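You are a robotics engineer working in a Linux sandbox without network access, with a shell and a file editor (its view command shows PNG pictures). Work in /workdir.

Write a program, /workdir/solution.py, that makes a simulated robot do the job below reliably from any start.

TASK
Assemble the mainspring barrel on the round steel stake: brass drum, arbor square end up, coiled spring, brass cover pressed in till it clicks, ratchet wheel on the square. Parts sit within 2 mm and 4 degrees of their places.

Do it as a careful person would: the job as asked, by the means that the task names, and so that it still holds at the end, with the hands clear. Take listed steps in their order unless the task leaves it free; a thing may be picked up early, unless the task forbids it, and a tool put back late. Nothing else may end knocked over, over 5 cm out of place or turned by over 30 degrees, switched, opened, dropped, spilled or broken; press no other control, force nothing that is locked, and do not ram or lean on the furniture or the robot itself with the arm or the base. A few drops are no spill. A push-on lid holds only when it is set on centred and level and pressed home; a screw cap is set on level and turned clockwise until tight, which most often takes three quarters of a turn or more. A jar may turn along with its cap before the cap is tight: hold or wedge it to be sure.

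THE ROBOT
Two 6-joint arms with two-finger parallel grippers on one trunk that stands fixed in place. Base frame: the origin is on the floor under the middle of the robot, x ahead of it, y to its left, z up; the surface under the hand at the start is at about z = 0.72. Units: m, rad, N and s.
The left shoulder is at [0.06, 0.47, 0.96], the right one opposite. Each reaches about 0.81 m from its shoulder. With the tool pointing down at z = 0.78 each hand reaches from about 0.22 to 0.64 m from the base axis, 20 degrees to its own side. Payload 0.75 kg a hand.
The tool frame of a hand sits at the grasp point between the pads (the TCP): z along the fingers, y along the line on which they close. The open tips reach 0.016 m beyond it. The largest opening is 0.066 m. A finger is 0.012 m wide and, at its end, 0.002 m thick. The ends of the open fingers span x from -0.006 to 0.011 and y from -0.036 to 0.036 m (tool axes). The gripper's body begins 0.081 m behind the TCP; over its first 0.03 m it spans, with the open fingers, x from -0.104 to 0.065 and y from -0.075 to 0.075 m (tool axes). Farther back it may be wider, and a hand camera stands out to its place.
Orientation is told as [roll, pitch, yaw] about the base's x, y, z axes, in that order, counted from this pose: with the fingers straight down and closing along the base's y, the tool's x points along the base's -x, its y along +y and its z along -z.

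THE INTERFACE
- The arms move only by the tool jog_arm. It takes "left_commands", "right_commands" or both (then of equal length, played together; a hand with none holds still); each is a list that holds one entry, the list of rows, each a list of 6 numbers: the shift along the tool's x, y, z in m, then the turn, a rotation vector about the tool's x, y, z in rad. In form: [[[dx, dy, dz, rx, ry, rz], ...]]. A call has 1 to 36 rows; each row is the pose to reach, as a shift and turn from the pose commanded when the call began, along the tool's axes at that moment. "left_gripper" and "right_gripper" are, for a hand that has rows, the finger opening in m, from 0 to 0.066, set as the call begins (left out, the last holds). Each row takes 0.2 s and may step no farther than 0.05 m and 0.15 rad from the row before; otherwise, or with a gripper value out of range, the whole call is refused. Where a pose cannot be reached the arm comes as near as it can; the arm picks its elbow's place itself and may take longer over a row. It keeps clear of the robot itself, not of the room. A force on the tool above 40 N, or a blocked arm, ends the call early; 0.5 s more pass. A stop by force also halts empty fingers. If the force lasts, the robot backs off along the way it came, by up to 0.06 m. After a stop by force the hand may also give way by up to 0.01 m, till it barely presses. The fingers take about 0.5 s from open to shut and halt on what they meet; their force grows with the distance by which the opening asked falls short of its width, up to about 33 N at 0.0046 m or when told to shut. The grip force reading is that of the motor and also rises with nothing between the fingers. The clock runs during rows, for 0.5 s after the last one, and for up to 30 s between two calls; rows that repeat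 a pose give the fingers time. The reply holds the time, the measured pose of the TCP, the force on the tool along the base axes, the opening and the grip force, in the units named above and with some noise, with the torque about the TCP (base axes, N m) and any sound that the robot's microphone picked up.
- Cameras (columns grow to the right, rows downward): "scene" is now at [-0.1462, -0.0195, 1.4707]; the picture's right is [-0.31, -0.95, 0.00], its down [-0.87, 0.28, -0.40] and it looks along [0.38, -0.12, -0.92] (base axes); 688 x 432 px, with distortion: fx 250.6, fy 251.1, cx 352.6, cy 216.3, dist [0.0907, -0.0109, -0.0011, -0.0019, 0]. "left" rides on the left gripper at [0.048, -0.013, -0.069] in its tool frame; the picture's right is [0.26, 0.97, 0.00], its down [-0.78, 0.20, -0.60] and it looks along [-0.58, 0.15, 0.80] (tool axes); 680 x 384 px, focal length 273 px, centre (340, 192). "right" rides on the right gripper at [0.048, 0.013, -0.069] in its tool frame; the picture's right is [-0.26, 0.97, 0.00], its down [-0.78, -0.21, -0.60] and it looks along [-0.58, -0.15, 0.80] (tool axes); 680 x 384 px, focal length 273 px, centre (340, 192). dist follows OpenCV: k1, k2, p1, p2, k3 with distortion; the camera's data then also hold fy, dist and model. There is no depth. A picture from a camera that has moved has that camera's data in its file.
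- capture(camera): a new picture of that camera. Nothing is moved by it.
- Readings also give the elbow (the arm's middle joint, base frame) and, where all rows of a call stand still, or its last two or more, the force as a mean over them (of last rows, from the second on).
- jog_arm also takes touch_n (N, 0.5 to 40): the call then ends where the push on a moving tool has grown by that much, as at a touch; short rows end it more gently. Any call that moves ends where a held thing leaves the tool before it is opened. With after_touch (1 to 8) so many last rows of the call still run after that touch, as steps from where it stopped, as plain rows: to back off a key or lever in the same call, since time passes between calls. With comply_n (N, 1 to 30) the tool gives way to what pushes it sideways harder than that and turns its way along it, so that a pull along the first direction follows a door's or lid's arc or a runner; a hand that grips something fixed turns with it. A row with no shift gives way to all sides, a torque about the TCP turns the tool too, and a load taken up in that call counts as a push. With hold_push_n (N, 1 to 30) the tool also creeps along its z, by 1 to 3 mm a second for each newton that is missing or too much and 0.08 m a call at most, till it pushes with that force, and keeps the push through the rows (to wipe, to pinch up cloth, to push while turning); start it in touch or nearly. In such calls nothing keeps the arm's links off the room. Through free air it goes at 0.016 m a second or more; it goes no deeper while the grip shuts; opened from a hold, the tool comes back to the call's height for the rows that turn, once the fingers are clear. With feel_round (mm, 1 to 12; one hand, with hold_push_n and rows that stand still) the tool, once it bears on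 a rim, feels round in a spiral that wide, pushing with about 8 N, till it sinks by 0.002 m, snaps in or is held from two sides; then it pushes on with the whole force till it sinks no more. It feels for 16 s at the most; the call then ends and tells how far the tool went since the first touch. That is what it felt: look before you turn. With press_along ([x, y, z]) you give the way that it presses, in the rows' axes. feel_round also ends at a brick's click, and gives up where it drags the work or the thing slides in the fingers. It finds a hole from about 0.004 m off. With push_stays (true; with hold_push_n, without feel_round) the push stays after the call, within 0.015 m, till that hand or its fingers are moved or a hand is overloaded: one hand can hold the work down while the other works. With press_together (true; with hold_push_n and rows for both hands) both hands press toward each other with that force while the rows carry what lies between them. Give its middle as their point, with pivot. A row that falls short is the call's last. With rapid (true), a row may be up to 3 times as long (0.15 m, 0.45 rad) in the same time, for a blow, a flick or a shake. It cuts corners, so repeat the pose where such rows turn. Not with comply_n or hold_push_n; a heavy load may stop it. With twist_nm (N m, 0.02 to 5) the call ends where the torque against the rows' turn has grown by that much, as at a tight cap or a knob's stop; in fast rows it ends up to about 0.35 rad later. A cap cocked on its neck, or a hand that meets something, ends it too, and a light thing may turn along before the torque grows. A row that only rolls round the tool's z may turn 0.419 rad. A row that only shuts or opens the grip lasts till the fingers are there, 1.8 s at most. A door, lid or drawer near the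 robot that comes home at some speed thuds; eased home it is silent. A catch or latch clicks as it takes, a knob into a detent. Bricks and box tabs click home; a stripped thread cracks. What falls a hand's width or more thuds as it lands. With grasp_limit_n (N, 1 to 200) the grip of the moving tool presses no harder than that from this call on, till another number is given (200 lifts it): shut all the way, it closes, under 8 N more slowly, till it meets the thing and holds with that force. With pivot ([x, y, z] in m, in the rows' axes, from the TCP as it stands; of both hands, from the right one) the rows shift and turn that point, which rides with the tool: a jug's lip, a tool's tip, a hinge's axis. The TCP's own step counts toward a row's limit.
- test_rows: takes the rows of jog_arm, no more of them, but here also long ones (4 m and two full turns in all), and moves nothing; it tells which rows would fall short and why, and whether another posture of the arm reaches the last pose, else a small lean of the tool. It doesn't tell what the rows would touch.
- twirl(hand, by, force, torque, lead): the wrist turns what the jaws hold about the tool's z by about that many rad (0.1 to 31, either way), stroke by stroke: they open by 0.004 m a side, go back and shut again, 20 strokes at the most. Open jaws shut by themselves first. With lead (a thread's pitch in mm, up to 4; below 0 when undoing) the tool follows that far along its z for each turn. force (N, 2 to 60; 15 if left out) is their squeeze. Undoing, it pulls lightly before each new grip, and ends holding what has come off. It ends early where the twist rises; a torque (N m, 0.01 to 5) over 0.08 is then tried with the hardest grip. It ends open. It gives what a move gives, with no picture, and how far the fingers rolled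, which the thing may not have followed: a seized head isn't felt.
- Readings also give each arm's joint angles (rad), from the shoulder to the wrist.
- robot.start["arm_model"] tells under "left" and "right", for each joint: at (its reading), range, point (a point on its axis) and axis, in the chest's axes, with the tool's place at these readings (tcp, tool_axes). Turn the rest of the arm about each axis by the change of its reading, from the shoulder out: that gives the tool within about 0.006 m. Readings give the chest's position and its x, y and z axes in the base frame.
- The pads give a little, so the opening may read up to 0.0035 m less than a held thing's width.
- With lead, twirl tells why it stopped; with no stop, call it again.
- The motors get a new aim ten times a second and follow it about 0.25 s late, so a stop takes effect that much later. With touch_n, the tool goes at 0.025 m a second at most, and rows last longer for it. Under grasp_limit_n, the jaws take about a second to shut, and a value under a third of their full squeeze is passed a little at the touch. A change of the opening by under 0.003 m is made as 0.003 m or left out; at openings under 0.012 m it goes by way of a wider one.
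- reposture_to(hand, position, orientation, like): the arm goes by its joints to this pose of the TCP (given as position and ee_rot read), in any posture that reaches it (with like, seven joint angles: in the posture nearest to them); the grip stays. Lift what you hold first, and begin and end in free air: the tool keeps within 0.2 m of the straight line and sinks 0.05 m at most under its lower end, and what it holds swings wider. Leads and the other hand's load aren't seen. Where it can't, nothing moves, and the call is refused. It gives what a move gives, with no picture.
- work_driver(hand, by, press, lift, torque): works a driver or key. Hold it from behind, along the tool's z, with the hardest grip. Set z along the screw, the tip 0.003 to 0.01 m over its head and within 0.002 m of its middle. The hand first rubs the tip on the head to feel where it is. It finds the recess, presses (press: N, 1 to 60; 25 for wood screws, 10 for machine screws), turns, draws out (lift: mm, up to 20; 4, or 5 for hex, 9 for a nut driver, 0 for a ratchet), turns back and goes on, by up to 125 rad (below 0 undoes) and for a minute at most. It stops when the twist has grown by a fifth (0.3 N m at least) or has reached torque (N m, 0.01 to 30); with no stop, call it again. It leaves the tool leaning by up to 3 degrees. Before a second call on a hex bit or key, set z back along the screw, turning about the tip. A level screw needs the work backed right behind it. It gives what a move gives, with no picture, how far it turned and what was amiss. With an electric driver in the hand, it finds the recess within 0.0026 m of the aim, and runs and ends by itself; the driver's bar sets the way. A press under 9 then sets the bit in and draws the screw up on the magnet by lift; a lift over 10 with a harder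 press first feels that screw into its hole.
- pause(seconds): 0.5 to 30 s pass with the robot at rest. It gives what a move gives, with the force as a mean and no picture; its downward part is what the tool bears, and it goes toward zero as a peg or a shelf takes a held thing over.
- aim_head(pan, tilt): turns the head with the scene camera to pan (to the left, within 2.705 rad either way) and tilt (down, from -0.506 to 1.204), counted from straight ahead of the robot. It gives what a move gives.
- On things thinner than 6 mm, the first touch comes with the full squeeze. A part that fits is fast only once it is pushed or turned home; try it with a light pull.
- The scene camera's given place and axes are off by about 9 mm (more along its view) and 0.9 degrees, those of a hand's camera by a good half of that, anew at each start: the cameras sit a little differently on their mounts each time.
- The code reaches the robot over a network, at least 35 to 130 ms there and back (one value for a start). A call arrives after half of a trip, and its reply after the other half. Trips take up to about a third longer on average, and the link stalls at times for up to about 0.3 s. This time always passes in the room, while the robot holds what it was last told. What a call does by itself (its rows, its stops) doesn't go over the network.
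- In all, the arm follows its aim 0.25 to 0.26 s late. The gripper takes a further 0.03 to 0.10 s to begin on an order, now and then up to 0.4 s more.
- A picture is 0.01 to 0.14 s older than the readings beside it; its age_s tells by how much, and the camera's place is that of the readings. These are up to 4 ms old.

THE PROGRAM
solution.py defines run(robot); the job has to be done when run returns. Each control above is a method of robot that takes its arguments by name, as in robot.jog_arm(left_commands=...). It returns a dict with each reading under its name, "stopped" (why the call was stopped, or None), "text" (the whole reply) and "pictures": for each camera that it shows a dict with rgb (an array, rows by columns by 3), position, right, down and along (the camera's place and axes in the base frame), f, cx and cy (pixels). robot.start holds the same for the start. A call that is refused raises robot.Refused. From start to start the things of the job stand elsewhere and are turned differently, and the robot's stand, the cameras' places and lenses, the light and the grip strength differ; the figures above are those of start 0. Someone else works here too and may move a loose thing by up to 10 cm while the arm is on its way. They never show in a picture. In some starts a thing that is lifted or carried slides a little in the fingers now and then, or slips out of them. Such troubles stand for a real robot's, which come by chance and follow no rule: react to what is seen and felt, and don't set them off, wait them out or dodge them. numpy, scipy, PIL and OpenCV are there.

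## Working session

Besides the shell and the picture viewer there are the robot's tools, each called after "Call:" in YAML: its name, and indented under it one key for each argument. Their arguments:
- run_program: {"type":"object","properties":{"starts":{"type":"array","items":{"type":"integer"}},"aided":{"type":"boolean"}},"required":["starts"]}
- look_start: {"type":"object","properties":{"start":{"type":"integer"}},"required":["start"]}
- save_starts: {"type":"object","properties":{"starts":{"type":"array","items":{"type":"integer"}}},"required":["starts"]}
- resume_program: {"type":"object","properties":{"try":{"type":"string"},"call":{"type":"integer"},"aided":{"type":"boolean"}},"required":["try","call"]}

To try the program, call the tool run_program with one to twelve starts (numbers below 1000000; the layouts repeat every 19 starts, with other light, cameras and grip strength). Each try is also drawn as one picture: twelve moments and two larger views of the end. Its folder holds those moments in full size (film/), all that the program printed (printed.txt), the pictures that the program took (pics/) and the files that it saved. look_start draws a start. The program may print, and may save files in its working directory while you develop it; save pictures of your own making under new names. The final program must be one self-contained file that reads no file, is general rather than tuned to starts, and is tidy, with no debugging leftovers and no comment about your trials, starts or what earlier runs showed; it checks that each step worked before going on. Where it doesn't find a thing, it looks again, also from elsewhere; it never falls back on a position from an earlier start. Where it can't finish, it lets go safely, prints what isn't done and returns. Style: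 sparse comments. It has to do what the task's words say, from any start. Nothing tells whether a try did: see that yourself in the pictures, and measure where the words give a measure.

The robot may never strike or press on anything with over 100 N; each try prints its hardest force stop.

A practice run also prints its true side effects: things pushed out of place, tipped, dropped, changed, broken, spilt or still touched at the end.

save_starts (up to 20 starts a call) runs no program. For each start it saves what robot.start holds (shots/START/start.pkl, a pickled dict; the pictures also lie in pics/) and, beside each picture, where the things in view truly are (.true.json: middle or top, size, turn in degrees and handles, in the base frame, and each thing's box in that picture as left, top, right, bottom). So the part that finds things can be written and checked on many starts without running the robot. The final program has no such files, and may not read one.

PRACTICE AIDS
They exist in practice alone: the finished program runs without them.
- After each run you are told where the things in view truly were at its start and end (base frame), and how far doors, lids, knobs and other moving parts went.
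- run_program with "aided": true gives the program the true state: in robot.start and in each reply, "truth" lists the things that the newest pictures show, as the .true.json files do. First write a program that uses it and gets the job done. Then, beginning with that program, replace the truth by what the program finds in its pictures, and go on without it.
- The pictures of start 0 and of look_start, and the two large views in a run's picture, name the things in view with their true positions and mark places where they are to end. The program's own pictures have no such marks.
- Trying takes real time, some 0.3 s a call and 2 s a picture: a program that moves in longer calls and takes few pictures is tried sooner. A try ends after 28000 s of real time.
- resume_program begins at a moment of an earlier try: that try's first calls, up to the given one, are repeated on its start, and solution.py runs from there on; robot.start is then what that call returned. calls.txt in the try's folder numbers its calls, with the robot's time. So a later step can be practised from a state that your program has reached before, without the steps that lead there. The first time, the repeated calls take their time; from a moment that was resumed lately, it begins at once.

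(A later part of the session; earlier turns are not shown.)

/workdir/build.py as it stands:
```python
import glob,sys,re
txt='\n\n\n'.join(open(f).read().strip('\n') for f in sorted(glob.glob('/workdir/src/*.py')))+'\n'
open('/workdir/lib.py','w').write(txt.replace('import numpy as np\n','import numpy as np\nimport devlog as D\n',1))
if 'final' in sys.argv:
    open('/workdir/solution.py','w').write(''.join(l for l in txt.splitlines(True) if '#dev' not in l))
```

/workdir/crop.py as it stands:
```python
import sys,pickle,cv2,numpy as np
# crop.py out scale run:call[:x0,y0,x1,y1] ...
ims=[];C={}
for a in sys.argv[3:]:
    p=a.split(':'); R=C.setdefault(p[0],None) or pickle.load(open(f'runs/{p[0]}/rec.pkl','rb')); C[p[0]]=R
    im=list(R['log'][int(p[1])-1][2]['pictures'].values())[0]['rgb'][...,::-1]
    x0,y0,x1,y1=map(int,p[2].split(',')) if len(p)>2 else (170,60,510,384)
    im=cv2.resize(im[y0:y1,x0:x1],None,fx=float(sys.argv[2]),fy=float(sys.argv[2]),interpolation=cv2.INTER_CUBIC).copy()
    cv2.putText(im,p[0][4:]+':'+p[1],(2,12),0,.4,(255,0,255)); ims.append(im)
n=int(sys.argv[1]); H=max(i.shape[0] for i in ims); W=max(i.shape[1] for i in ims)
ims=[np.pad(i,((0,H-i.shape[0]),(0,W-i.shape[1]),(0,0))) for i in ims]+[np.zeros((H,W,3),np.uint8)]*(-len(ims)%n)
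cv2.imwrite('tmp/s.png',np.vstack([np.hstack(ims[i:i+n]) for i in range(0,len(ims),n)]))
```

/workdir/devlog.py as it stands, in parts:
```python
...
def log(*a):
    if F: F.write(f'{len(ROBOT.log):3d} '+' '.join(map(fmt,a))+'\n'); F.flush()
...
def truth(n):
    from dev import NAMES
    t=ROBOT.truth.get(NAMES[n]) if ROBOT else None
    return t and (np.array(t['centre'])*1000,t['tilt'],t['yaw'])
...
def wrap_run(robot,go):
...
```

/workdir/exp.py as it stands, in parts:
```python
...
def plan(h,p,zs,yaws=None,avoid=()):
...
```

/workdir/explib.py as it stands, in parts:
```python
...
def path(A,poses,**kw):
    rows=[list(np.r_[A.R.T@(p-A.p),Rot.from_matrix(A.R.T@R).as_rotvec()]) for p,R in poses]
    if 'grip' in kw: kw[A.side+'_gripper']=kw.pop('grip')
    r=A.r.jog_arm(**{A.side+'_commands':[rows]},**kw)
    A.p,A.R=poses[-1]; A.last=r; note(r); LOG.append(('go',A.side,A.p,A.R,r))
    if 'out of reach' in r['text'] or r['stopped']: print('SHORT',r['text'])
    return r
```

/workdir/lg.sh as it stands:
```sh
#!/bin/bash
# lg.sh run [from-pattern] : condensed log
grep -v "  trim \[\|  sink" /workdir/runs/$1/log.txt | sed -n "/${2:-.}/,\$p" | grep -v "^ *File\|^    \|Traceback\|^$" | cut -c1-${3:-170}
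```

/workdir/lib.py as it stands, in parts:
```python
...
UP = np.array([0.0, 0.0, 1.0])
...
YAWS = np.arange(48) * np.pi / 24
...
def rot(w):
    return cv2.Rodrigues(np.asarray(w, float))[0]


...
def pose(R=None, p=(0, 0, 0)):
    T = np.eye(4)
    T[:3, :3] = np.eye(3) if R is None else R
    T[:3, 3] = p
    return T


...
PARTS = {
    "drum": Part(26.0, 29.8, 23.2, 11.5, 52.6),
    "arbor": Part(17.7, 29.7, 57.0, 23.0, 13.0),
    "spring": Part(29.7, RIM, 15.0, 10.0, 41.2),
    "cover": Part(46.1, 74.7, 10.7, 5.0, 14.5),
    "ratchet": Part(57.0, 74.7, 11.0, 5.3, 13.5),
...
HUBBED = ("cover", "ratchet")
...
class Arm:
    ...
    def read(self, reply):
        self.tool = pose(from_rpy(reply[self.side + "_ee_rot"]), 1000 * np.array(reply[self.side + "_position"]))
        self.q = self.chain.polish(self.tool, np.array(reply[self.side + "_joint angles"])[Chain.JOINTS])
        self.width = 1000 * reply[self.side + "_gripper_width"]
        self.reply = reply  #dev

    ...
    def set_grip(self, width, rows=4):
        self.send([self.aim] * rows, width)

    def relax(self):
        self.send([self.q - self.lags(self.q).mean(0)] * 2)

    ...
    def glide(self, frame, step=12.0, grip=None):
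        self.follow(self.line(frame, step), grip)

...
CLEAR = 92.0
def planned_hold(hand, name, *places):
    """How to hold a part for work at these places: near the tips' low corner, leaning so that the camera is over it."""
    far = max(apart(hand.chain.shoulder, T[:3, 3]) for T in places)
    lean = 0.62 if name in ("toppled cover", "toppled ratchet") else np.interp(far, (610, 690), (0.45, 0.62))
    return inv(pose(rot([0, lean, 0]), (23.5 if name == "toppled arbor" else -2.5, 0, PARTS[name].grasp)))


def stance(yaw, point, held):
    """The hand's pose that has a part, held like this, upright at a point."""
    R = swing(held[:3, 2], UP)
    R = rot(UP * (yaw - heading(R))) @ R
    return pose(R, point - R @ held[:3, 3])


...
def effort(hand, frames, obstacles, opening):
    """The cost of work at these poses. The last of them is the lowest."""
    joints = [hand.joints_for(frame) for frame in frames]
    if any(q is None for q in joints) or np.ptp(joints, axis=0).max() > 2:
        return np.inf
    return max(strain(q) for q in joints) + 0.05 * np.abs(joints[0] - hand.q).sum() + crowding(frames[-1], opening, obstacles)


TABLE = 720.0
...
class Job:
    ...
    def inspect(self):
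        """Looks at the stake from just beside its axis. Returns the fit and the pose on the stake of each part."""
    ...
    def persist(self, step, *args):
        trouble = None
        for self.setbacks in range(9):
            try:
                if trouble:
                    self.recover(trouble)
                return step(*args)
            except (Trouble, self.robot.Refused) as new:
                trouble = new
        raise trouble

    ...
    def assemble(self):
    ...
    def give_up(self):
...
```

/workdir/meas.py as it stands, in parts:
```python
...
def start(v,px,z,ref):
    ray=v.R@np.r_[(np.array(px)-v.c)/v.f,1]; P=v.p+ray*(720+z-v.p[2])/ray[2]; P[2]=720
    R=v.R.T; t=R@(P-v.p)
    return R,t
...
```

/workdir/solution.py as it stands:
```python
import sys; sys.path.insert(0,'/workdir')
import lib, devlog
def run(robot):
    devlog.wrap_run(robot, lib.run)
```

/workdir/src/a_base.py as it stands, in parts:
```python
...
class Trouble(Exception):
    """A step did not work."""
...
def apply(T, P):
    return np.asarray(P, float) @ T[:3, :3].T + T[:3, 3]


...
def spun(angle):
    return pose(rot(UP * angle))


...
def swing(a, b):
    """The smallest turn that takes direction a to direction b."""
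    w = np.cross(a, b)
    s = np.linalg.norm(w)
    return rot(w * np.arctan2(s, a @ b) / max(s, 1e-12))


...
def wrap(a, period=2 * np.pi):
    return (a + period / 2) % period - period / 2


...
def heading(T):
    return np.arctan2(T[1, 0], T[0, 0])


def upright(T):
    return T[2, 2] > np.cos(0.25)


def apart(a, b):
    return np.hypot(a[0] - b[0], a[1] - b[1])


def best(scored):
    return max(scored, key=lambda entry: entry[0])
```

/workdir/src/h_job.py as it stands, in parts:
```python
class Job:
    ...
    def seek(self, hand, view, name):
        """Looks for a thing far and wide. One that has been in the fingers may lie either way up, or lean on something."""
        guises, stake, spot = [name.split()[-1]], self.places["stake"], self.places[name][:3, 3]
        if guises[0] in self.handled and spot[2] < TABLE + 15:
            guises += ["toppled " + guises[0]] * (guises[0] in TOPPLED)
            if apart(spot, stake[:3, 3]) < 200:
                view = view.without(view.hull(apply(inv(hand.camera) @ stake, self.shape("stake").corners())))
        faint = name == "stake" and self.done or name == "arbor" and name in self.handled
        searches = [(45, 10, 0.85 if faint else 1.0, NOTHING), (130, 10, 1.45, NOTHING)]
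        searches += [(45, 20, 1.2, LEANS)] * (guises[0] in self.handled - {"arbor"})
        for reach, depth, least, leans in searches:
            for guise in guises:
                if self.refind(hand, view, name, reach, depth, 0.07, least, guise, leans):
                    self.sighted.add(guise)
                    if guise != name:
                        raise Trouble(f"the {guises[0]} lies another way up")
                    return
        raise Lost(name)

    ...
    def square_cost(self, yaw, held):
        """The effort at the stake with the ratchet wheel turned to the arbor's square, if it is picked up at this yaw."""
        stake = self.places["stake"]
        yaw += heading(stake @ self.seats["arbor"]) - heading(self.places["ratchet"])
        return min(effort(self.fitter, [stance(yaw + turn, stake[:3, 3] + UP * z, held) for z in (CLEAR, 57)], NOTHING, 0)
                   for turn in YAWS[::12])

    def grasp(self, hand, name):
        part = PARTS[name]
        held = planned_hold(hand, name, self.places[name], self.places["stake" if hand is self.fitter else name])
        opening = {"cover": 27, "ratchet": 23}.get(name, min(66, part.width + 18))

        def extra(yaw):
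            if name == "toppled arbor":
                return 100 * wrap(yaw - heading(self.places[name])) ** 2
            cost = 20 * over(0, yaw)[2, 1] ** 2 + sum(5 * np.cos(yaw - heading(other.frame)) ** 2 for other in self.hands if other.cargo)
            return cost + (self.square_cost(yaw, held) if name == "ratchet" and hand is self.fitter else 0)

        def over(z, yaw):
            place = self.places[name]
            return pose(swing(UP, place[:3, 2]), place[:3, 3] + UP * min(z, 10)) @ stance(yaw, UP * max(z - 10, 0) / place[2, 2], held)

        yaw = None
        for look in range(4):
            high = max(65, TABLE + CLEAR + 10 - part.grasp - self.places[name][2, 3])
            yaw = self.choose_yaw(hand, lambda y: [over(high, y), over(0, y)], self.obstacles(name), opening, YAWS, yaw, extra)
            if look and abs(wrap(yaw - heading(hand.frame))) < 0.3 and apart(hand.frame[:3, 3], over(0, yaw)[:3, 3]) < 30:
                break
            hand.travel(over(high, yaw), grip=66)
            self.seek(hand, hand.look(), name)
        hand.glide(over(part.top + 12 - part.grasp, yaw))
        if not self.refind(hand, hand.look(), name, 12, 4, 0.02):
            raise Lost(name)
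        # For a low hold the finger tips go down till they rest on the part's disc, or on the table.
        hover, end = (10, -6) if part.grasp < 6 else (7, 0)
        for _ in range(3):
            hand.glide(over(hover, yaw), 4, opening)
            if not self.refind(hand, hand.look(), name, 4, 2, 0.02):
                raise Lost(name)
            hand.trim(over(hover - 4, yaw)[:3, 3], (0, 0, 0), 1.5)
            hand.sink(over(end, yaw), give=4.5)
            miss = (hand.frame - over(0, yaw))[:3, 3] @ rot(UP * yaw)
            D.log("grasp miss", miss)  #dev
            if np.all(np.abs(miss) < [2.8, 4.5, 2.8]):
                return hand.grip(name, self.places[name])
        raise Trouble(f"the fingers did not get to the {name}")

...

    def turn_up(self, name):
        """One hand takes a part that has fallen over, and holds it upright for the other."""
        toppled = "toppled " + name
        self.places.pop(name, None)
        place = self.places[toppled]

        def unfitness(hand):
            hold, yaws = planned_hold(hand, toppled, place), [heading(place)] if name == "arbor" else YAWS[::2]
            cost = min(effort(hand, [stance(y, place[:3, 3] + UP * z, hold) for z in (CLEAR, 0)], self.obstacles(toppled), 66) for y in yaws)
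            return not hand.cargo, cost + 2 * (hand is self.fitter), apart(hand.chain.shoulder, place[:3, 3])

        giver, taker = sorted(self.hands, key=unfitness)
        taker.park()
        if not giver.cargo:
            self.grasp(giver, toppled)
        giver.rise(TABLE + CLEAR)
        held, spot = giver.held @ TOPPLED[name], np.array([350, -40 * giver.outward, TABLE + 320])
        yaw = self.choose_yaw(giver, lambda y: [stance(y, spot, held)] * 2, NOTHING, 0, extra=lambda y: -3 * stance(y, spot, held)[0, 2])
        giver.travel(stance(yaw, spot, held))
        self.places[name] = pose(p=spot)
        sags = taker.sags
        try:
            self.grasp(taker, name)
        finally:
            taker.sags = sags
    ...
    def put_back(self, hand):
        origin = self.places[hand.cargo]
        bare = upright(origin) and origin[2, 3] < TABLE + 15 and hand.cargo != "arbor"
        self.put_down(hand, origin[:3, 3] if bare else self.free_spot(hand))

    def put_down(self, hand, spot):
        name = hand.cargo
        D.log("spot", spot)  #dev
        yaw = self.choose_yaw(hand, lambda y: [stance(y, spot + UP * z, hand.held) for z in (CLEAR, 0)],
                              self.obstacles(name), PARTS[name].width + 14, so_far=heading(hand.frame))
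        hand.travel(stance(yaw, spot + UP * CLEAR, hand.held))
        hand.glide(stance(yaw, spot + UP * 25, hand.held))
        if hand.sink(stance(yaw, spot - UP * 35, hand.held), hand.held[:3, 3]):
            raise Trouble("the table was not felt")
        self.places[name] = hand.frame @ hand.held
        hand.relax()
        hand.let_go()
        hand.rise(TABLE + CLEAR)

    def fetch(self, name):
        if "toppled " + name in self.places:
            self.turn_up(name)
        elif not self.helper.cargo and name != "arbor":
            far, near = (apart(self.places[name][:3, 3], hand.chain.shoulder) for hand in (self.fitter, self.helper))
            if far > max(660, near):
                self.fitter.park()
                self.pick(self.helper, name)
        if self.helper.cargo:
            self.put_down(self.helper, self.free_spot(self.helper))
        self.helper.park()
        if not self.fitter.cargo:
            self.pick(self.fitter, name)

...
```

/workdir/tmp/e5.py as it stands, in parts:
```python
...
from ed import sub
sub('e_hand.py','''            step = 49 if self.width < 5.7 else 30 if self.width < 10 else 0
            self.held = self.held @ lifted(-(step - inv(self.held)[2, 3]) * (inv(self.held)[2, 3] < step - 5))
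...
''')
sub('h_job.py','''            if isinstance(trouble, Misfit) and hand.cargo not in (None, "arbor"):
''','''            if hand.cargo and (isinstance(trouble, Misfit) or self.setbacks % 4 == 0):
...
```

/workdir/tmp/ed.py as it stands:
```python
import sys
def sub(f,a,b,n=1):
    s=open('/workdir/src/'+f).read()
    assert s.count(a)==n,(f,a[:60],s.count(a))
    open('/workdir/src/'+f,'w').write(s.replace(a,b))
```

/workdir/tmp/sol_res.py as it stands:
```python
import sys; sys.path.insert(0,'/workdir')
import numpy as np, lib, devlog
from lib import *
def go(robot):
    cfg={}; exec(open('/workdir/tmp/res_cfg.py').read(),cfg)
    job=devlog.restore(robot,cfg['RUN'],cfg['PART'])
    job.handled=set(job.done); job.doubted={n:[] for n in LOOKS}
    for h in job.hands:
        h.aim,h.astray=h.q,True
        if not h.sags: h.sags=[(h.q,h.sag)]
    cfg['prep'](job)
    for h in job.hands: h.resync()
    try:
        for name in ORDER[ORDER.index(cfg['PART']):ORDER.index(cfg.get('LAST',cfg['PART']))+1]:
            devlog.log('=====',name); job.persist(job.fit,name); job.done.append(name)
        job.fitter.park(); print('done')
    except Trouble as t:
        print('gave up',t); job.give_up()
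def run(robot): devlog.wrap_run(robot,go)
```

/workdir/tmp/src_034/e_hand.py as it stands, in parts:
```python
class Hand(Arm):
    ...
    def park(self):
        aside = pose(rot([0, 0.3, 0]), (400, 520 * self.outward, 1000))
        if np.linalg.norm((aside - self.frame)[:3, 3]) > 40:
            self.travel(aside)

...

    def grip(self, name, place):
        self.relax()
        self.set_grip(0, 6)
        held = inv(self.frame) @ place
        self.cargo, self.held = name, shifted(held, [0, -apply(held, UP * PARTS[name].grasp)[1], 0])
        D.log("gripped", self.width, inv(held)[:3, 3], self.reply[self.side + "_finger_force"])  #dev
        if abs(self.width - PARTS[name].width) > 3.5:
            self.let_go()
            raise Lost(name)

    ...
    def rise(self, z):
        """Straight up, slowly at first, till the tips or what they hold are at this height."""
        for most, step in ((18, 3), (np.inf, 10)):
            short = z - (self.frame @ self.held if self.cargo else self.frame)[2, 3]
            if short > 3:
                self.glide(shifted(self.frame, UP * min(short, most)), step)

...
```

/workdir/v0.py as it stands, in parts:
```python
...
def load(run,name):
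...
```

```bash
cd /workdir; wc -l runs/034_start127/calls.txt; head -3 runs/034_start127/calls.txt | cut -c1-200; sed -n 285,296p runs/034_start127/calls.txt | cut -c1-150; cat > tmp/res_cfg.py <<'E'
from lib import *
RUN,PART,LAST='034_start127','cover','ratchet'
def prep(job):
    job.handled.add('cover'); job.places['cover']=pose(p=(390,9,720)); job.footprints+=[np.array([472,-111])]
E
cp tmp/sol_res.py solution.py; python3 -c "import solution; print('ok')"
```

```text
317 runs/034_start127/calls.txt
1 0.8 s reposture_to
2 4.4 s jog_arm
3 6.0 s jog_arm
285 387.6 s jog_arm
286 387.7 s test_rows
287 394.6 s jog_arm
288 396.2 s jog_arm
289 397.0 s reposture_to
290 397.1 s test_rows
291 399.9 s jog_arm
292 399.9 s capture
293 408.6 s jog_arm
294 409.7 s aim_head
295 409.7 s capture
296 409.9 s test_rows
ok
```

Call:
resume_program:
  try: "034_start127"
  call: 289
  aided: true

```text
start 127: the program ran to its end; ended at 414 s after 7 calls; force stops 0; side effects: none; picture: runs/035_start127/film.png
truly, at the start (base frame, m): toothed barrel drum middle [0.315, 0.049, 0.731], turned -21.0 degrees; barrel arbor middle [0.351, 0.236, 0.758], turned -69.0 degrees; coiled mainspring middle [0.427, 0.146, 0.727], turned 159.0 degrees; ratchet wheel middle [0.362, -0.138, 0.726], turned -29.0 degrees; barrel cover middle [0.467, -0.107, 0.725], turned -50.0 degrees; arbor block middle [0.351, 0.236, 0.731], turned -69.0 degrees; steel parts tray middle [0.56, 0.275, 0.729], turned 92.0 degrees; solder reel middle [0.545, 0.155, 0.732], turned 90.0 degrees; round steel stake middle [0.42, 0.05, 0.735], turned -90.0 degrees; socket switch middle [0.578, 0.034, 0.751], turned to -12.0 degrees (shut -12.0, open 12.0); soldering iron rest middle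 [0.67, 0.18, 0.736], turned 90.0 degrees
truly, at the end (base frame, m): toothed barrel drum middle [0.421, 0.05, 0.757], turned -43.0 degrees; barrel arbor middle [0.421, 0.05, 0.766], turned -90.0 degrees; coiled mainspring middle [0.421, 0.05, 0.757], turned -177.0 degrees; ratchet wheel middle [0.362, -0.138, 0.726], turned -29.0 degrees; barrel cover middle [0.394, 0.0, 0.74], turned 37.0 degrees; tub lid middle [0.538, -0.675, 0.756], turned 90.0 degrees; black screw tub middle [0.538, -0.675, 0.739], turned 90.0 degrees; arbor block middle [0.351, 0.235, 0.731], turned -69.0 degrees; steel parts tray middle [0.56, 0.275, 0.729], turned 92.0 degrees
truly, parts that move: socket switch turns from -12 (shut) to 12 (open) degrees: -12 at the start, -12 to -12 on the way, -12 at the end; meter dial turns from 0 (shut) to -100 (open) degrees: -0 at the start, -0 to -0 on the way, -0 at the end
trouble: no pose of the hand reaches there
trouble: no pose of the hand reaches there
trouble: no pose of the hand reaches there
trouble: no pose of the hand reaches there
trouble: no pose of the hand reaches there
trouble: no pose of the hand reaches there
trouble: no pose of the hand reaches there
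trouble: no pose of the hand reaches there
gave up no pose of the hand reaches there
```

```bash
cd /workdir; ./lg.sh 035_start127 . 200 | head -30
```

```text
  3 ===== cover
  4 yaw left 3.80 cost 5.92 [1.1 1.1 0.8 -0.5 1.3 -1.1]
  6 refind cover 0.64 False d [6.1 -5.2 21.6] sag [1.3 -0.3 -2.2] at [396.1 3.8 741.6]
  6 refind toppled cover 0.71 True d [11.5 11.7 52.7] sag [1.3 -0.3 -2.2] at [401.5 20.7 772.7]
  6 refind cover 0.64 False d [6.1 -5.2 21.6] sag [1.3 -0.3 -2.2] at [396.1 3.8 741.6]
  6 refind toppled cover 0.37 True d [-30.1 -158.4 -17.6] sag [1.3 -0.3 -2.2] at [359.9 -149.4 702.4]
  6 refind cover 1.53 False d [8.2 -2.1 8.2] sag [1.3 -0.3 -2.2] at [398.2 6.9 738.2]
  6 TROUBLE Misfit('no pose of the hand reaches there')
  6 TROUBLE Misfit('no pose of the hand reaches there')
  6 TROUBLE Misfit('no pose of the hand reaches there')
  6 TROUBLE Misfit('no pose of the hand reaches there')
  6 TROUBLE Misfit('no pose of the hand reaches there')
  6 TROUBLE Misfit('no pose of the hand reaches there')
  6 TROUBLE Misfit('no pose of the hand reaches there')
  6 TROUBLE Misfit('no pose of the hand reaches there')
  7 real 13.11
```

```bash
cd /workdir; python3 - <<'E'
import sys; sys.path.insert(0,'tmp')
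from ed import sub
sub('h_job.py','''                    if guise != name:
                        raise Trouble(f"the {guises[0]} lies another way up")
''','''                    if guise != name or upright(self.places[guise]) != was_upright:
                        raise Trouble(f"the {guises[0]} lies another way")
''')
sub('h_job.py','''        guises, stake, spot = [name.split()[-1]], self.places["stake"], self.places[name][:3, 3]
''','''        guises, stake = [name.split()[-1]], self.places["stake"]
        spot, was_upright = self.places[name][:3, 3], upright(self.places[name])
''')
sub('h_job.py','''    def grasp(self, hand, name):
        part = PARTS[name]
        held = planned_hold(hand, name, self.places[name], self.places["stake" if hand is self.fitter else name])
        opening = {"cover": 27, "ratchet": 23}.get(name, min(66, part.width + 18))

        def extra(yaw):
            if name == "toppled arbor":
                return 100 * wrap(yaw - heading(self.places[name])) ** 2
            cost = 20 * over(0, yaw)[2, 1] ** 2 + sum(5 * np.cos(yaw - heading(other.frame)) ** 2 for other in self.hands if other.cargo)
            return cost + (self.square_cost(yaw, held) if name == "ratchet" and hand is self.fitter else 0)

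        def over(z, yaw):
            place = self.places[name]
            return pose(swing(UP, place[:3, 2]), place[:3, 3] + UP * min(z, 10)) @ stance(yaw, UP * max(z - 10, 0) / place[2, 2], held)
''','''    def skew_cost(self, name, yaw):
        """The fingers have to close across a part that lies or leans."""
        place = self.places[name]
        if name == "toppled arbor":
            return 100 * wrap(yaw - heading(place)) ** 2
        return 60 * (spun(yaw)[:, 1] @ place[:, 2]) ** 2

    def righted(self, name):
        """A part's place; for one that leans, that of an upright part with its rim in the same spot."""
        place = self.places[name]
        return place if upright(place) else pose(p=place[:3, 3] + 10 * (place[:3, 2] * (name not in HUBBED) - UP))

    def grasp(self, hand, name):
        leaning = not upright(self.places[name])
        kind = "toppled " + name if leaning and name in HUBBED else name
        part = PARTS[kind]
        held = planned_hold(hand, kind, self.places[name], self.places["stake" if hand is self.fitter else name])
        opening = {"cover": 27, "ratchet": 23}.get(kind, min(66, part.width + 18))

        def extra(yaw):
            cost = self.skew_cost(name, yaw) + sum(5 * np.cos(yaw - heading(other.frame)) ** 2 for other in self.hands if other.cargo)
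            return cost + (self.square_cost(yaw, held) if kind == "ratchet" and hand is self.fitter else 0)

        def over(z, yaw):
            return stance(yaw, self.righted(name)[:3, 3] + UP * z, held)
''')
sub('h_job.py','''        hover, end = (10, -6) if part.grasp < 6 else (7, 0)''','''        hover, end = (10, -6) if part.grasp < 6 and not leaning else (7, 0)''')
sub('h_job.py','''                return hand.grip(name, self.places[name])''','''                return hand.grip(name, part, self.righted(name))''')
sub('e_hand.py','''    def grip(self, name, place):''','''    def grip(self, name, part, place):''')
sub('e_hand.py','''UP * PARTS[name].grasp)[1], 0])''','''UP * part.grasp)[1], 0])''')
sub('e_hand.py','''        if abs(self.width - PARTS[name].width) > 3.5:''','''        if abs(self.width - part.width) > 3.5:''')
sub('h_job.py','''    def turn_up(self, name):
        """One hand takes a part that has fallen over, and holds it upright for the other."""
        toppled = "toppled " + name
        self.places.pop(name, None)
        place = self.places[toppled]

        def unfitness(hand):
            hold, yaws = planned_hold(hand, toppled, place), [heading(place)] if name == "arbor" else YAWS[::2]
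            cost = min(effort(hand, [stance(y, place[:3, 3] + UP * z, hold) for z in (CLEAR, 0)], self.obstacles(toppled), 66) for y in yaws)
            return not hand.cargo, cost + 2 * (hand is self.fitter), apart(hand.chain.shoulder, place[:3, 3])

        giver, taker = sorted(self.hands, key=unfitness)
        taker.park()
        if not giver.cargo:
            self.grasp(giver, toppled)
        giver.rise(TABLE + CLEAR)
        held, spot''','''    def take_up_fallen(self, name):
        """Lifts a part with the hand that gets at it best. Returns that hand and the other."""
        place, obstacles = self.places[name], self.obstacles(name)

        def unfitness(hand):
            held = planned_hold(hand, name, place)
            cost = min(effort(hand, [stance(yaw, place[:3, 3] + UP * z, held) for z in (CLEAR, 0)], obstacles, 66)
                       + self.skew_cost(name, yaw) for yaw in YAWS)
            return not hand.cargo, cost + 2 * (hand is self.fitter), apart(hand.chain.shoulder, place[:3, 3])

        hand, other = sorted(self.hands, key=unfitness)
        other.park()
        if not hand.cargo:
            self.grasp(hand, name)
        hand.rise(TABLE + CLEAR)
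        return hand, other

    def turn_up(self, name):
        """One hand takes a part that has fallen over, and holds it upright for the other."""
        toppled = "toppled " + name
        self.places.pop(name, None)
        giver, taker = self.take_up_fallen(toppled)
        held, spot''')
sub('h_job.py','''    def fetch(self, name):
        if "toppled " + name in self.places:
''','''    def fetch(self, name):
        for guise in (name, "toppled " + name):
            if guise in self.places and not upright(self.places[guise]):
                hand, _ = self.take_up_fallen(guise)
                self.put_back(hand)
                hand.park()
        if "toppled " + name in self.places:
''')
sub('h_job.py','''        self.places[name] = hand.frame @ hand.held
        hand.relax()''','''        self.places[name] = pose(p=apply(hand.frame, hand.held[:3, 3])) @ spun(heading(hand.frame @ hand.held))
        hand.relax()''')
E
python3 build.py; python3 -c "import solution; print('ok')"
```

```text
ok
```

```bash
cd /workdir; python3 - <<'E'
import sys; sys.path.insert(0,'tmp')
from ed import sub
sub('h_job.py','''        self.places[name] = pose(p=apply(hand.frame, hand.held[:3, 3])) @ spun(heading(hand.frame @ hand.held))
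''','''        self.places[name] = hand.frame @ hand.held
''')
E
python3 build.py; python3 -c "import solution; print('ok')"
```

```text
ok
```

Call:
resume_program:
  try: "034_start127"
  call: 289
  aided: true

```text
start 127: the program ran to its end; ended at 736 s after 225 calls; force stops 0; side effects: none; picture: runs/036_start127/film.png
truly, at the start (base frame, m): toothed barrel drum middle [0.315, 0.049, 0.731], turned -21.0 degrees; barrel arbor middle [0.351, 0.236, 0.758], turned -69.0 degrees; coiled mainspring middle [0.427, 0.146, 0.727], turned 159.0 degrees; ratchet wheel middle [0.362, -0.138, 0.726], turned -29.0 degrees; barrel cover middle [0.467, -0.107, 0.725], turned -50.0 degrees; arbor block middle [0.351, 0.236, 0.731], turned -69.0 degrees; steel parts tray middle [0.56, 0.275, 0.729], turned 92.0 degrees; solder reel middle [0.545, 0.155, 0.732], turned 90.0 degrees; round steel stake middle [0.42, 0.05, 0.735], turned -90.0 degrees; socket switch middle [0.578, 0.034, 0.751], turned to -12.0 degrees (shut -12.0, open 12.0); soldering iron rest middle [0.67, 0.18, 0.736], turned 90.0 degrees
truly, at the end (base frame, m): toothed barrel drum middle [0.421, 0.05, 0.757], turned -44.0 degrees; barrel arbor middle [0.421, 0.05, 0.766], turned -91.0 degrees; ratchet wheel middle [0.421, 0.05, 0.783], turned -1.0 degrees; barrel cover middle [0.421, 0.05, 0.772], turned 155.0 degrees; tub lid middle [0.538, -0.675, 0.756], turned 90.0 degrees; black screw tub middle [0.538, -0.675, 0.739], turned 90.0 degrees; arbor block middle [0.351, 0.235, 0.731], turned -69.0 degrees; steel parts tray middle [0.56, 0.275, 0.729], turned 92.0 degrees
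truly, parts that move: socket switch turns from -12 (shut) to 12 (open) degrees: -12 at the start, -12 to -12 on the way, -12 at the end; lighter button slides from 0 (shut) to 4 (open) mm: -0 at the start, -0 to -0 on the way, -0 at the end
trouble: the cover lies another way
trouble: the right arm stopped short: stopped in row 3 (right hand): the held t
trouble: the cover was not found
trouble: the left arm stopped short: stopped in row 7 (left hand): the held thi
trouble: the ratchet has slid to the very tips of the fingers
done
```

```bash
cd /workdir; ./lg.sh 036_start127 . 200 | head -70
```

```text
  3 ===== cover
  4 yaw left 3.80 cost 5.92 [1.1 1.1 0.8 -0.5 1.3 -1.1]
  6 refind cover 0.62 False d [5.9 -5.0 23.0] sag [1.3 -0.3 -2.2] at [395.9 4.0 743.0]
  6 refind toppled cover 0.72 True d [11.5 12.4 56.6] sag [1.3 -0.3 -2.2] at [401.5 21.4 776.6]
  6 refind cover 0.62 False d [5.9 -5.0 23.0] sag [1.3 -0.3 -2.2] at [395.9 4.0 743.0]
  6 refind toppled cover 0.41 False d [114.6 -41.7 15.1] sag [1.3 -0.3 -2.2] at [504.6 -32.7 735.1]
  6 refind cover 1.54 False d [8.2 -2.1 7.9] sag [1.3 -0.3 -2.2] at [398.2 6.9 737.9]
  6 TROUBLE Trouble('the cover lies another way')
  8 yaw right 4.32 cost 11.33 [0.9 0.8 1.6 0.8 0.2 2.1]
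 10 refind cover 1.52 False d [5.5 -18.2 -4.8] sag [0.0 0.0 0.0] at [403.7 -11.3 733.2]
 11 yaw right 4.32 cost 11.29 [0.9 0.8 1.6 1.0 0.2 1.9]
 13 refind cover 1.56 False d [3.2 1.7 1.7] sag [0.0 0.0 0.0] at [406.9 -9.6 734.8]
 15 refind cover 1.60 False d [0.8 0.0 0.4] sag [0.0 0.0 0.0] at [407.6 -9.6 735.2]
 17 grasp miss [-0.6 0.6 0.8]
 19 TOLD ['stopped in row 3 (right hand): the held thing left the tool; the commanded pose is now the measured one']
 19 TROUBLE Trouble('the right arm stopped short: stopped in row 3 (right hand): the held thing left the tool; the commanded pose is now the measured one')
 23 yaw right 4.32 cost 10.01 [0.9 0.8 1.6 1.0 0.2 1.9]
 25 refind cover 0.96 True d [18.0 31.2 49.0] sag [0.0 0.0 0.0] at [425.7 21.5 784.2]
 25 refind cover 1.28 True d [22.4 52.2 14.3] sag [0.0 0.0 0.0] at [430.1 42.6 749.5]
 25 refind cover 1.53 True d [-19.2 -62.4 -27.4] sag [0.0 0.0 0.0] at [388.4 -72.0 717.8]
 25 TROUBLE Lost('the cover was not found')
 28 survey cover [373.4 -55.9 720.0] 0.42 (array([382., -58., 725.]), 0, -89.0)
 29 yaw left 3.14 cost 2.28 [1.2 1.1 0.9 -0.5 1.0 -1.7]
 32 refind cover 2.00 False d [14.0 6.4 2.4] sag [-0.5 1.7 -3.1] at [387.4 -49.5 722.4]
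 33 yaw left 3.14 cost 1.00 [1.1 1.1 0.9 -0.5 1.0 -1.7]
 35 refind cover 1.90 False d [-2.6 -4.1 -1.4] sag [1.0 0.0 -2.4] at [384.8 -53.6 721.0]
 37 refind cover 1.81 False d [0.1 -0.0 0.5] sag [0.9 -0.2 -2.4] at [384.9 -53.6 721.5]
 46 grasp miss [-0.0 2.2 -0.1]
 48 gripped 14.80 [2.4 -2.6 5.2] 33.40
 49 TOLD ['stopped in row 7 (left hand): the held thing left the tool; the commanded pose is now the measured one']
 49 TROUBLE Trouble('the left arm stopped short: stopped in row 7 (left hand): the held thing left the tool; the commanded pose is now the measured one')
 50 opened 0.40
 54 yaw left 3.01 cost 0.08 [1.2 1.1 0.9 -0.5 0.9 -1.8]
 56 refind cover 1.96 False d [-4.6 2.6 1.6] sag [0.3 -2.6 -2.7] at [377.4 -52.7 721.6]
 57 yaw left 3.01 cost -0.92 [1.2 1.1 1.0 -0.6 0.9 -1.7]
 59 refind cover 2.00 False d [5.4 -3.5 -0.3] sag [1.3 -1.0 -2.2] at [382.8 -56.3 721.3]
 61 refind cover 1.94 False d [-0.4 -0.2 -0.1] sag [1.8 -0.6 -2.0] at [382.4 -56.5 721.2]
 67 grasp miss [-0.8 0.5 0.1]
 69 gripped 14.80 [2.9 -0.5 6.2] 33.20
 72 held cover 1.92 [2.8 -0.5 5.7] tilt [-26.3 -0.6] spin -171.75 w 14.80
 73 yaw left 0.92 cost -0.69 [0.7 0.9 1.2 0.5 1.1 1.4]
 76 held cover 1.66 [2.6 -0.4 5.8] tilt [-28.4 -0.8] spin -171.63 w 14.80
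 76 refind stake 1.53 False d [-0.5 0.6 -0.3] sag [-1.2 -0.9 -3.5] at [420.4 55.5 717.9]
 76   seat drum 2.21 [0.8 -0.1 26.3] tilt [0.0 -0.0] spin -21.22 (array([421.,  50., 757.]), 0, -43.0)
 76   seat arbor 1.85 [0.8 -0.1 17.8] tilt [-0.4 -0.4] spin -3.73 (array([421.,  50., 766.]), 0, -90.0)
 76   seat spring 1.50 [0.0 0.0 29.7] tilt [0.0 0.0] spin 0.58 (array([421.,  50., 757.]), 0, -177.0)
 78 held cover 1.74 [2.7 -0.5 5.4] tilt [-27.8 0.3] spin -171.69 w 14.80
 78 refind stake 1.36 False d [0.1 -2.3 0.2] sag [-1.2 -0.9 -3.5] at [420.4 53.2 718.0]
 88 down [-2.2 1.7 63.7] lag [-3.7 10.6 2.7 -4.2 6.5 1.1] [-1.8, 2.0, 1.2]
 94 end [0.2 -1.0 49.6] lag [3.0 -3.3 5.5 10.8 5.8 -3.9] [-0.5, 1.0, 11.7]
 95 press [0.3 -1.0 49.6] lag [3.9 -8.1 0.8 18.7 8.5 -2.6] [-3.7, 2.8, 12.0]
 96 press [0.3 -0.8 49.4] lag [4.1 -12.9 -2.5 29.0 10.3 -1.1] [1.8, -3.5, 14.8]
 97 TOLD ['heard: snap']
 97 press [-0.1 -0.6 48.2] lag [7.3 -17.5 -5.6 30.8 9.7 -0.5] [-1.1, -1.6, 17.3]
 99 opened 0.10
103 refind stake 1.60 False d [0.5 1.3 0.5] sag [-1.5 -0.5 -3.7] at [420.9 54.5 718.5]
103   seat drum 2.27 [0.6 -0.1 26.8] tilt [0.0 -0.0] spin -21.22 (array([421.,  50., 757.]), 0, -44.0)
103   seat arbor 1.71 [1.0 -0.2 17.9] tilt [-1.0 0.1] spin 0.36 (array([421.,  50., 766.]), 0, -91.0)
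103   seat cover 2.48 [0.3 -0.1 46.5] tilt [0.0 -0.0] spin -120.26 (array([421.,  50., 772.]), 0, 155.0)
103   seat spring 0.00 [0.0 0.0 29.7] tilt [0.0 0.0] spin 0.58 (array([420.,  51., 757.]), 0, -177.0)
103 ===== ratchet
105 yaw right 1.44 cost 0.14 [0.9 0.9 1.3 -0.2 1.4 -0.4]
107 refind ratchet 1.69 False d [7.0 -5.0 -4.7] sag [-5.8 -1.0 -2.8] at [361.8 -146.5 715.3]
108 yaw right 1.44 cost -0.94 [0.9 1.0 1.2 -0.2 1.5 -0.5]
110 refind ratchet 2.32 False d [-1.5 -0.4 6.8] sag [-5.7 -0.2 -2.8] at [360.3 -146.9 722.1]
112 refind ratchet 2.33 False d [-0.2 -0.0 -0.5] sag [-5.6 -0.2 -2.7] at [360.1 -146.9 721.6]
116 grasp miss [0.2 2.1 -0.5]
118 gripped 13.70 [-2.9 -0.3 5.5] 32.80
121 held ratchet 2.05 [-0.0 0.1 5.2] tilt [-25.5 0.9] spin -109.54 w 13.30
121 spot [320.0 40.0 720.0]
```

```bash
cd /workdir; grep -n "^ 1[5-9] \|^ 2[0-2] " runs/036_start127/log.txt | cut -c1-170; python3 - <<'E'
import pickle
L=pickle.load(open('runs/036_start127/rec.pkl','rb'))['log']
for i in (16,17,18,19,20):
    n,kw,r,t=L[i]; print(i+1,n,{k:v for k,v in kw.items() if 'comm' not in k},r.get('right_gripper_width'),r.get('right_finger_force'),r.get('right_contact_force'),[l for l in r['text'].split('\n') if 'heard' in l], [ (x['centre'],x['tilt']) for x in r.get('truth',[]) if 'cover' in x['name']])
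E
python3 crop.py 3 0.9 036_start127:13 036_start127:15 036_start127:25
```

```text
13: 15 refind cover 1.60 False d [0.8 0.0 0.4] sag [0.0 0.0 0.0] at [407.6 -9.6 735.2]
14: 15   trim [-0.8 0.3 2.9] lag [1.2 7.7 9.4 -11.5 9.4 10.9]
15: 16   sink [0.2 0.3 2.0] lag [0.8 7.6 8.7 13.2 6.2 -14.7]
16: 17   sink [0.7 0.3 0.8] lag [-2.7 5.2 7.9 -0.3 5.3 -7.4]
17: 17 grasp miss [-0.6 0.6 0.8]
18: 19 TOLD ['stopped in row 3 (right hand): the held thing left the tool; the commanded pose is now the measured one']
19: 19 TROUBLE Trouble('the right arm stopped short: stopped in row 3 (right hand): the held thing left the tool; the commanded pose is now the measured one')
17 jog_arm {} 0.0661 0.0 [-1.6, -2.0, 3.3] [] [([0.394, 0.0, 0.74], 47), ([0.706, -0.307, 0.722], 0)]
18 jog_arm {} 0.0661 0.0 [-0.6, -0.6, 0.1] [] [([0.394, 0.0, 0.74], 47), ([0.706, -0.307, 0.722], 0)]
19 jog_arm {'right_gripper': 0.0} 0.0 23.7 [-1.7, -0.8, 0.6] [] [([0.382, -0.058, 0.725], 0), ([0.706, -0.307, 0.722], 0)]
20 reposture_to {'hand': 'right', 'position': [0.4053, -0.0177, 0.7549], 'orientation': [np.float64(-0.007), np.float64(0.621), np.float64(-1.979)]} 0.0 23.3 [3.1, 3.8, -4.1] [] [([0.382, -0.058, 0.725], 0), ([0.706, -0.307, 0.722], 0)]
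21 jog_arm {} 0.0 23.1 [3.1, 3.1, -4.2] [] [([0.382, -0.058, 0.725], 0), ([0.706, -0.307, 0.722], 0)]
```

View /workdir/tmp/s.png

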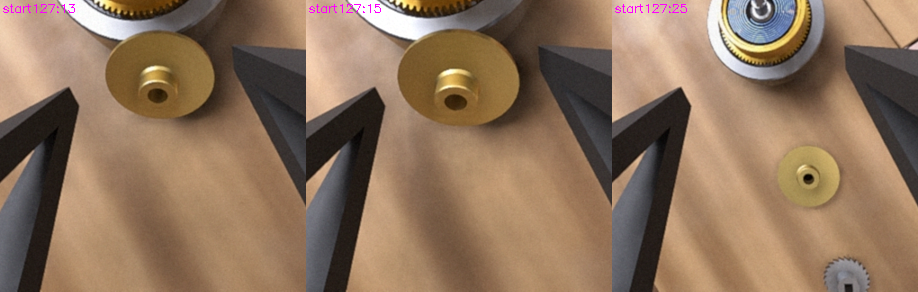

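```bash
cd /workdir; python3 - <<'E'
import sys; sys.path.insert(0,'tmp')
from ed import sub
sub('h_job.py','for self.setbacks in range(9):','for self.setbacks in range(13):')
E
python3 build.py; cat > tmp/sol_drop.py <<'E'
import sys; sys.path.insert(0,'/workdir')
import numpy as np, lib, devlog
from lib import *
class Staged(Job):
    def enter(self,name):
        if self.plan.get(name):
            lo,hi=self.plan[name].pop(0)
            hand=self.fitter
            self.inspect()
            r,a=self.rng.uniform(lo,hi),self.rng.uniform(0,2*np.pi)
            stake=self.places['stake'][:3,3]
            toward=np.arctan2(*(np.array([330,20])-stake[:2])[::-1])
            a=toward+self.rng.uniform(-1.7,1.7)
            hand.glide(stance(self.stake_yaw,stake+rot(UP*a)[:,0]*r+UP*(CLEAR+3),hand.held))
            hand.set_grip(hand.width+5); hand.set_grip(0)
            self.robot.capture(camera='scene')
            devlog.log('STAGED',name,r,np.degrees(a),'landed',devlog.truth(name),'stake',devlog.truth('stake'))
            t=devlog.truth(name); print('staged',name,round(r),None if t is None else (t[0].round(),t[1]))
            raise Trouble('staged')
        return super().enter(name)
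def go(robot):
    cfg={}; exec(open('/workdir/tmp/drop_cfg.py').read(),cfg)
    job=Staged(robot); job.plan=cfg['PLAN']; job.rng=np.random.default_rng(int(robot.start['left_position'][0]*1e4)+int(robot.start['pictures']['scene']['rgb'].sum())%1000)
    try: job.assemble(); print('assembled')
    except (Trouble,robot.Refused) as t:
        print('gave up',t); job.give_up()
devlog.checkpoint=lambda job,name,f=devlog.checkpoint: (setattr(job,'__class__',Job),f(job,name),setattr(job,'__class__',Staged))
def run(robot): devlog.wrap_run(robot,go)
E
echo "PLAN={'cover':[(35,65),(35,60)],'ratchet':[(25,55),(25,55)]}" > tmp/drop_cfg.py; cp tmp/sol_drop.py solution.py; python3 -c "import solution; print('ok')"
```

```text
ok
```

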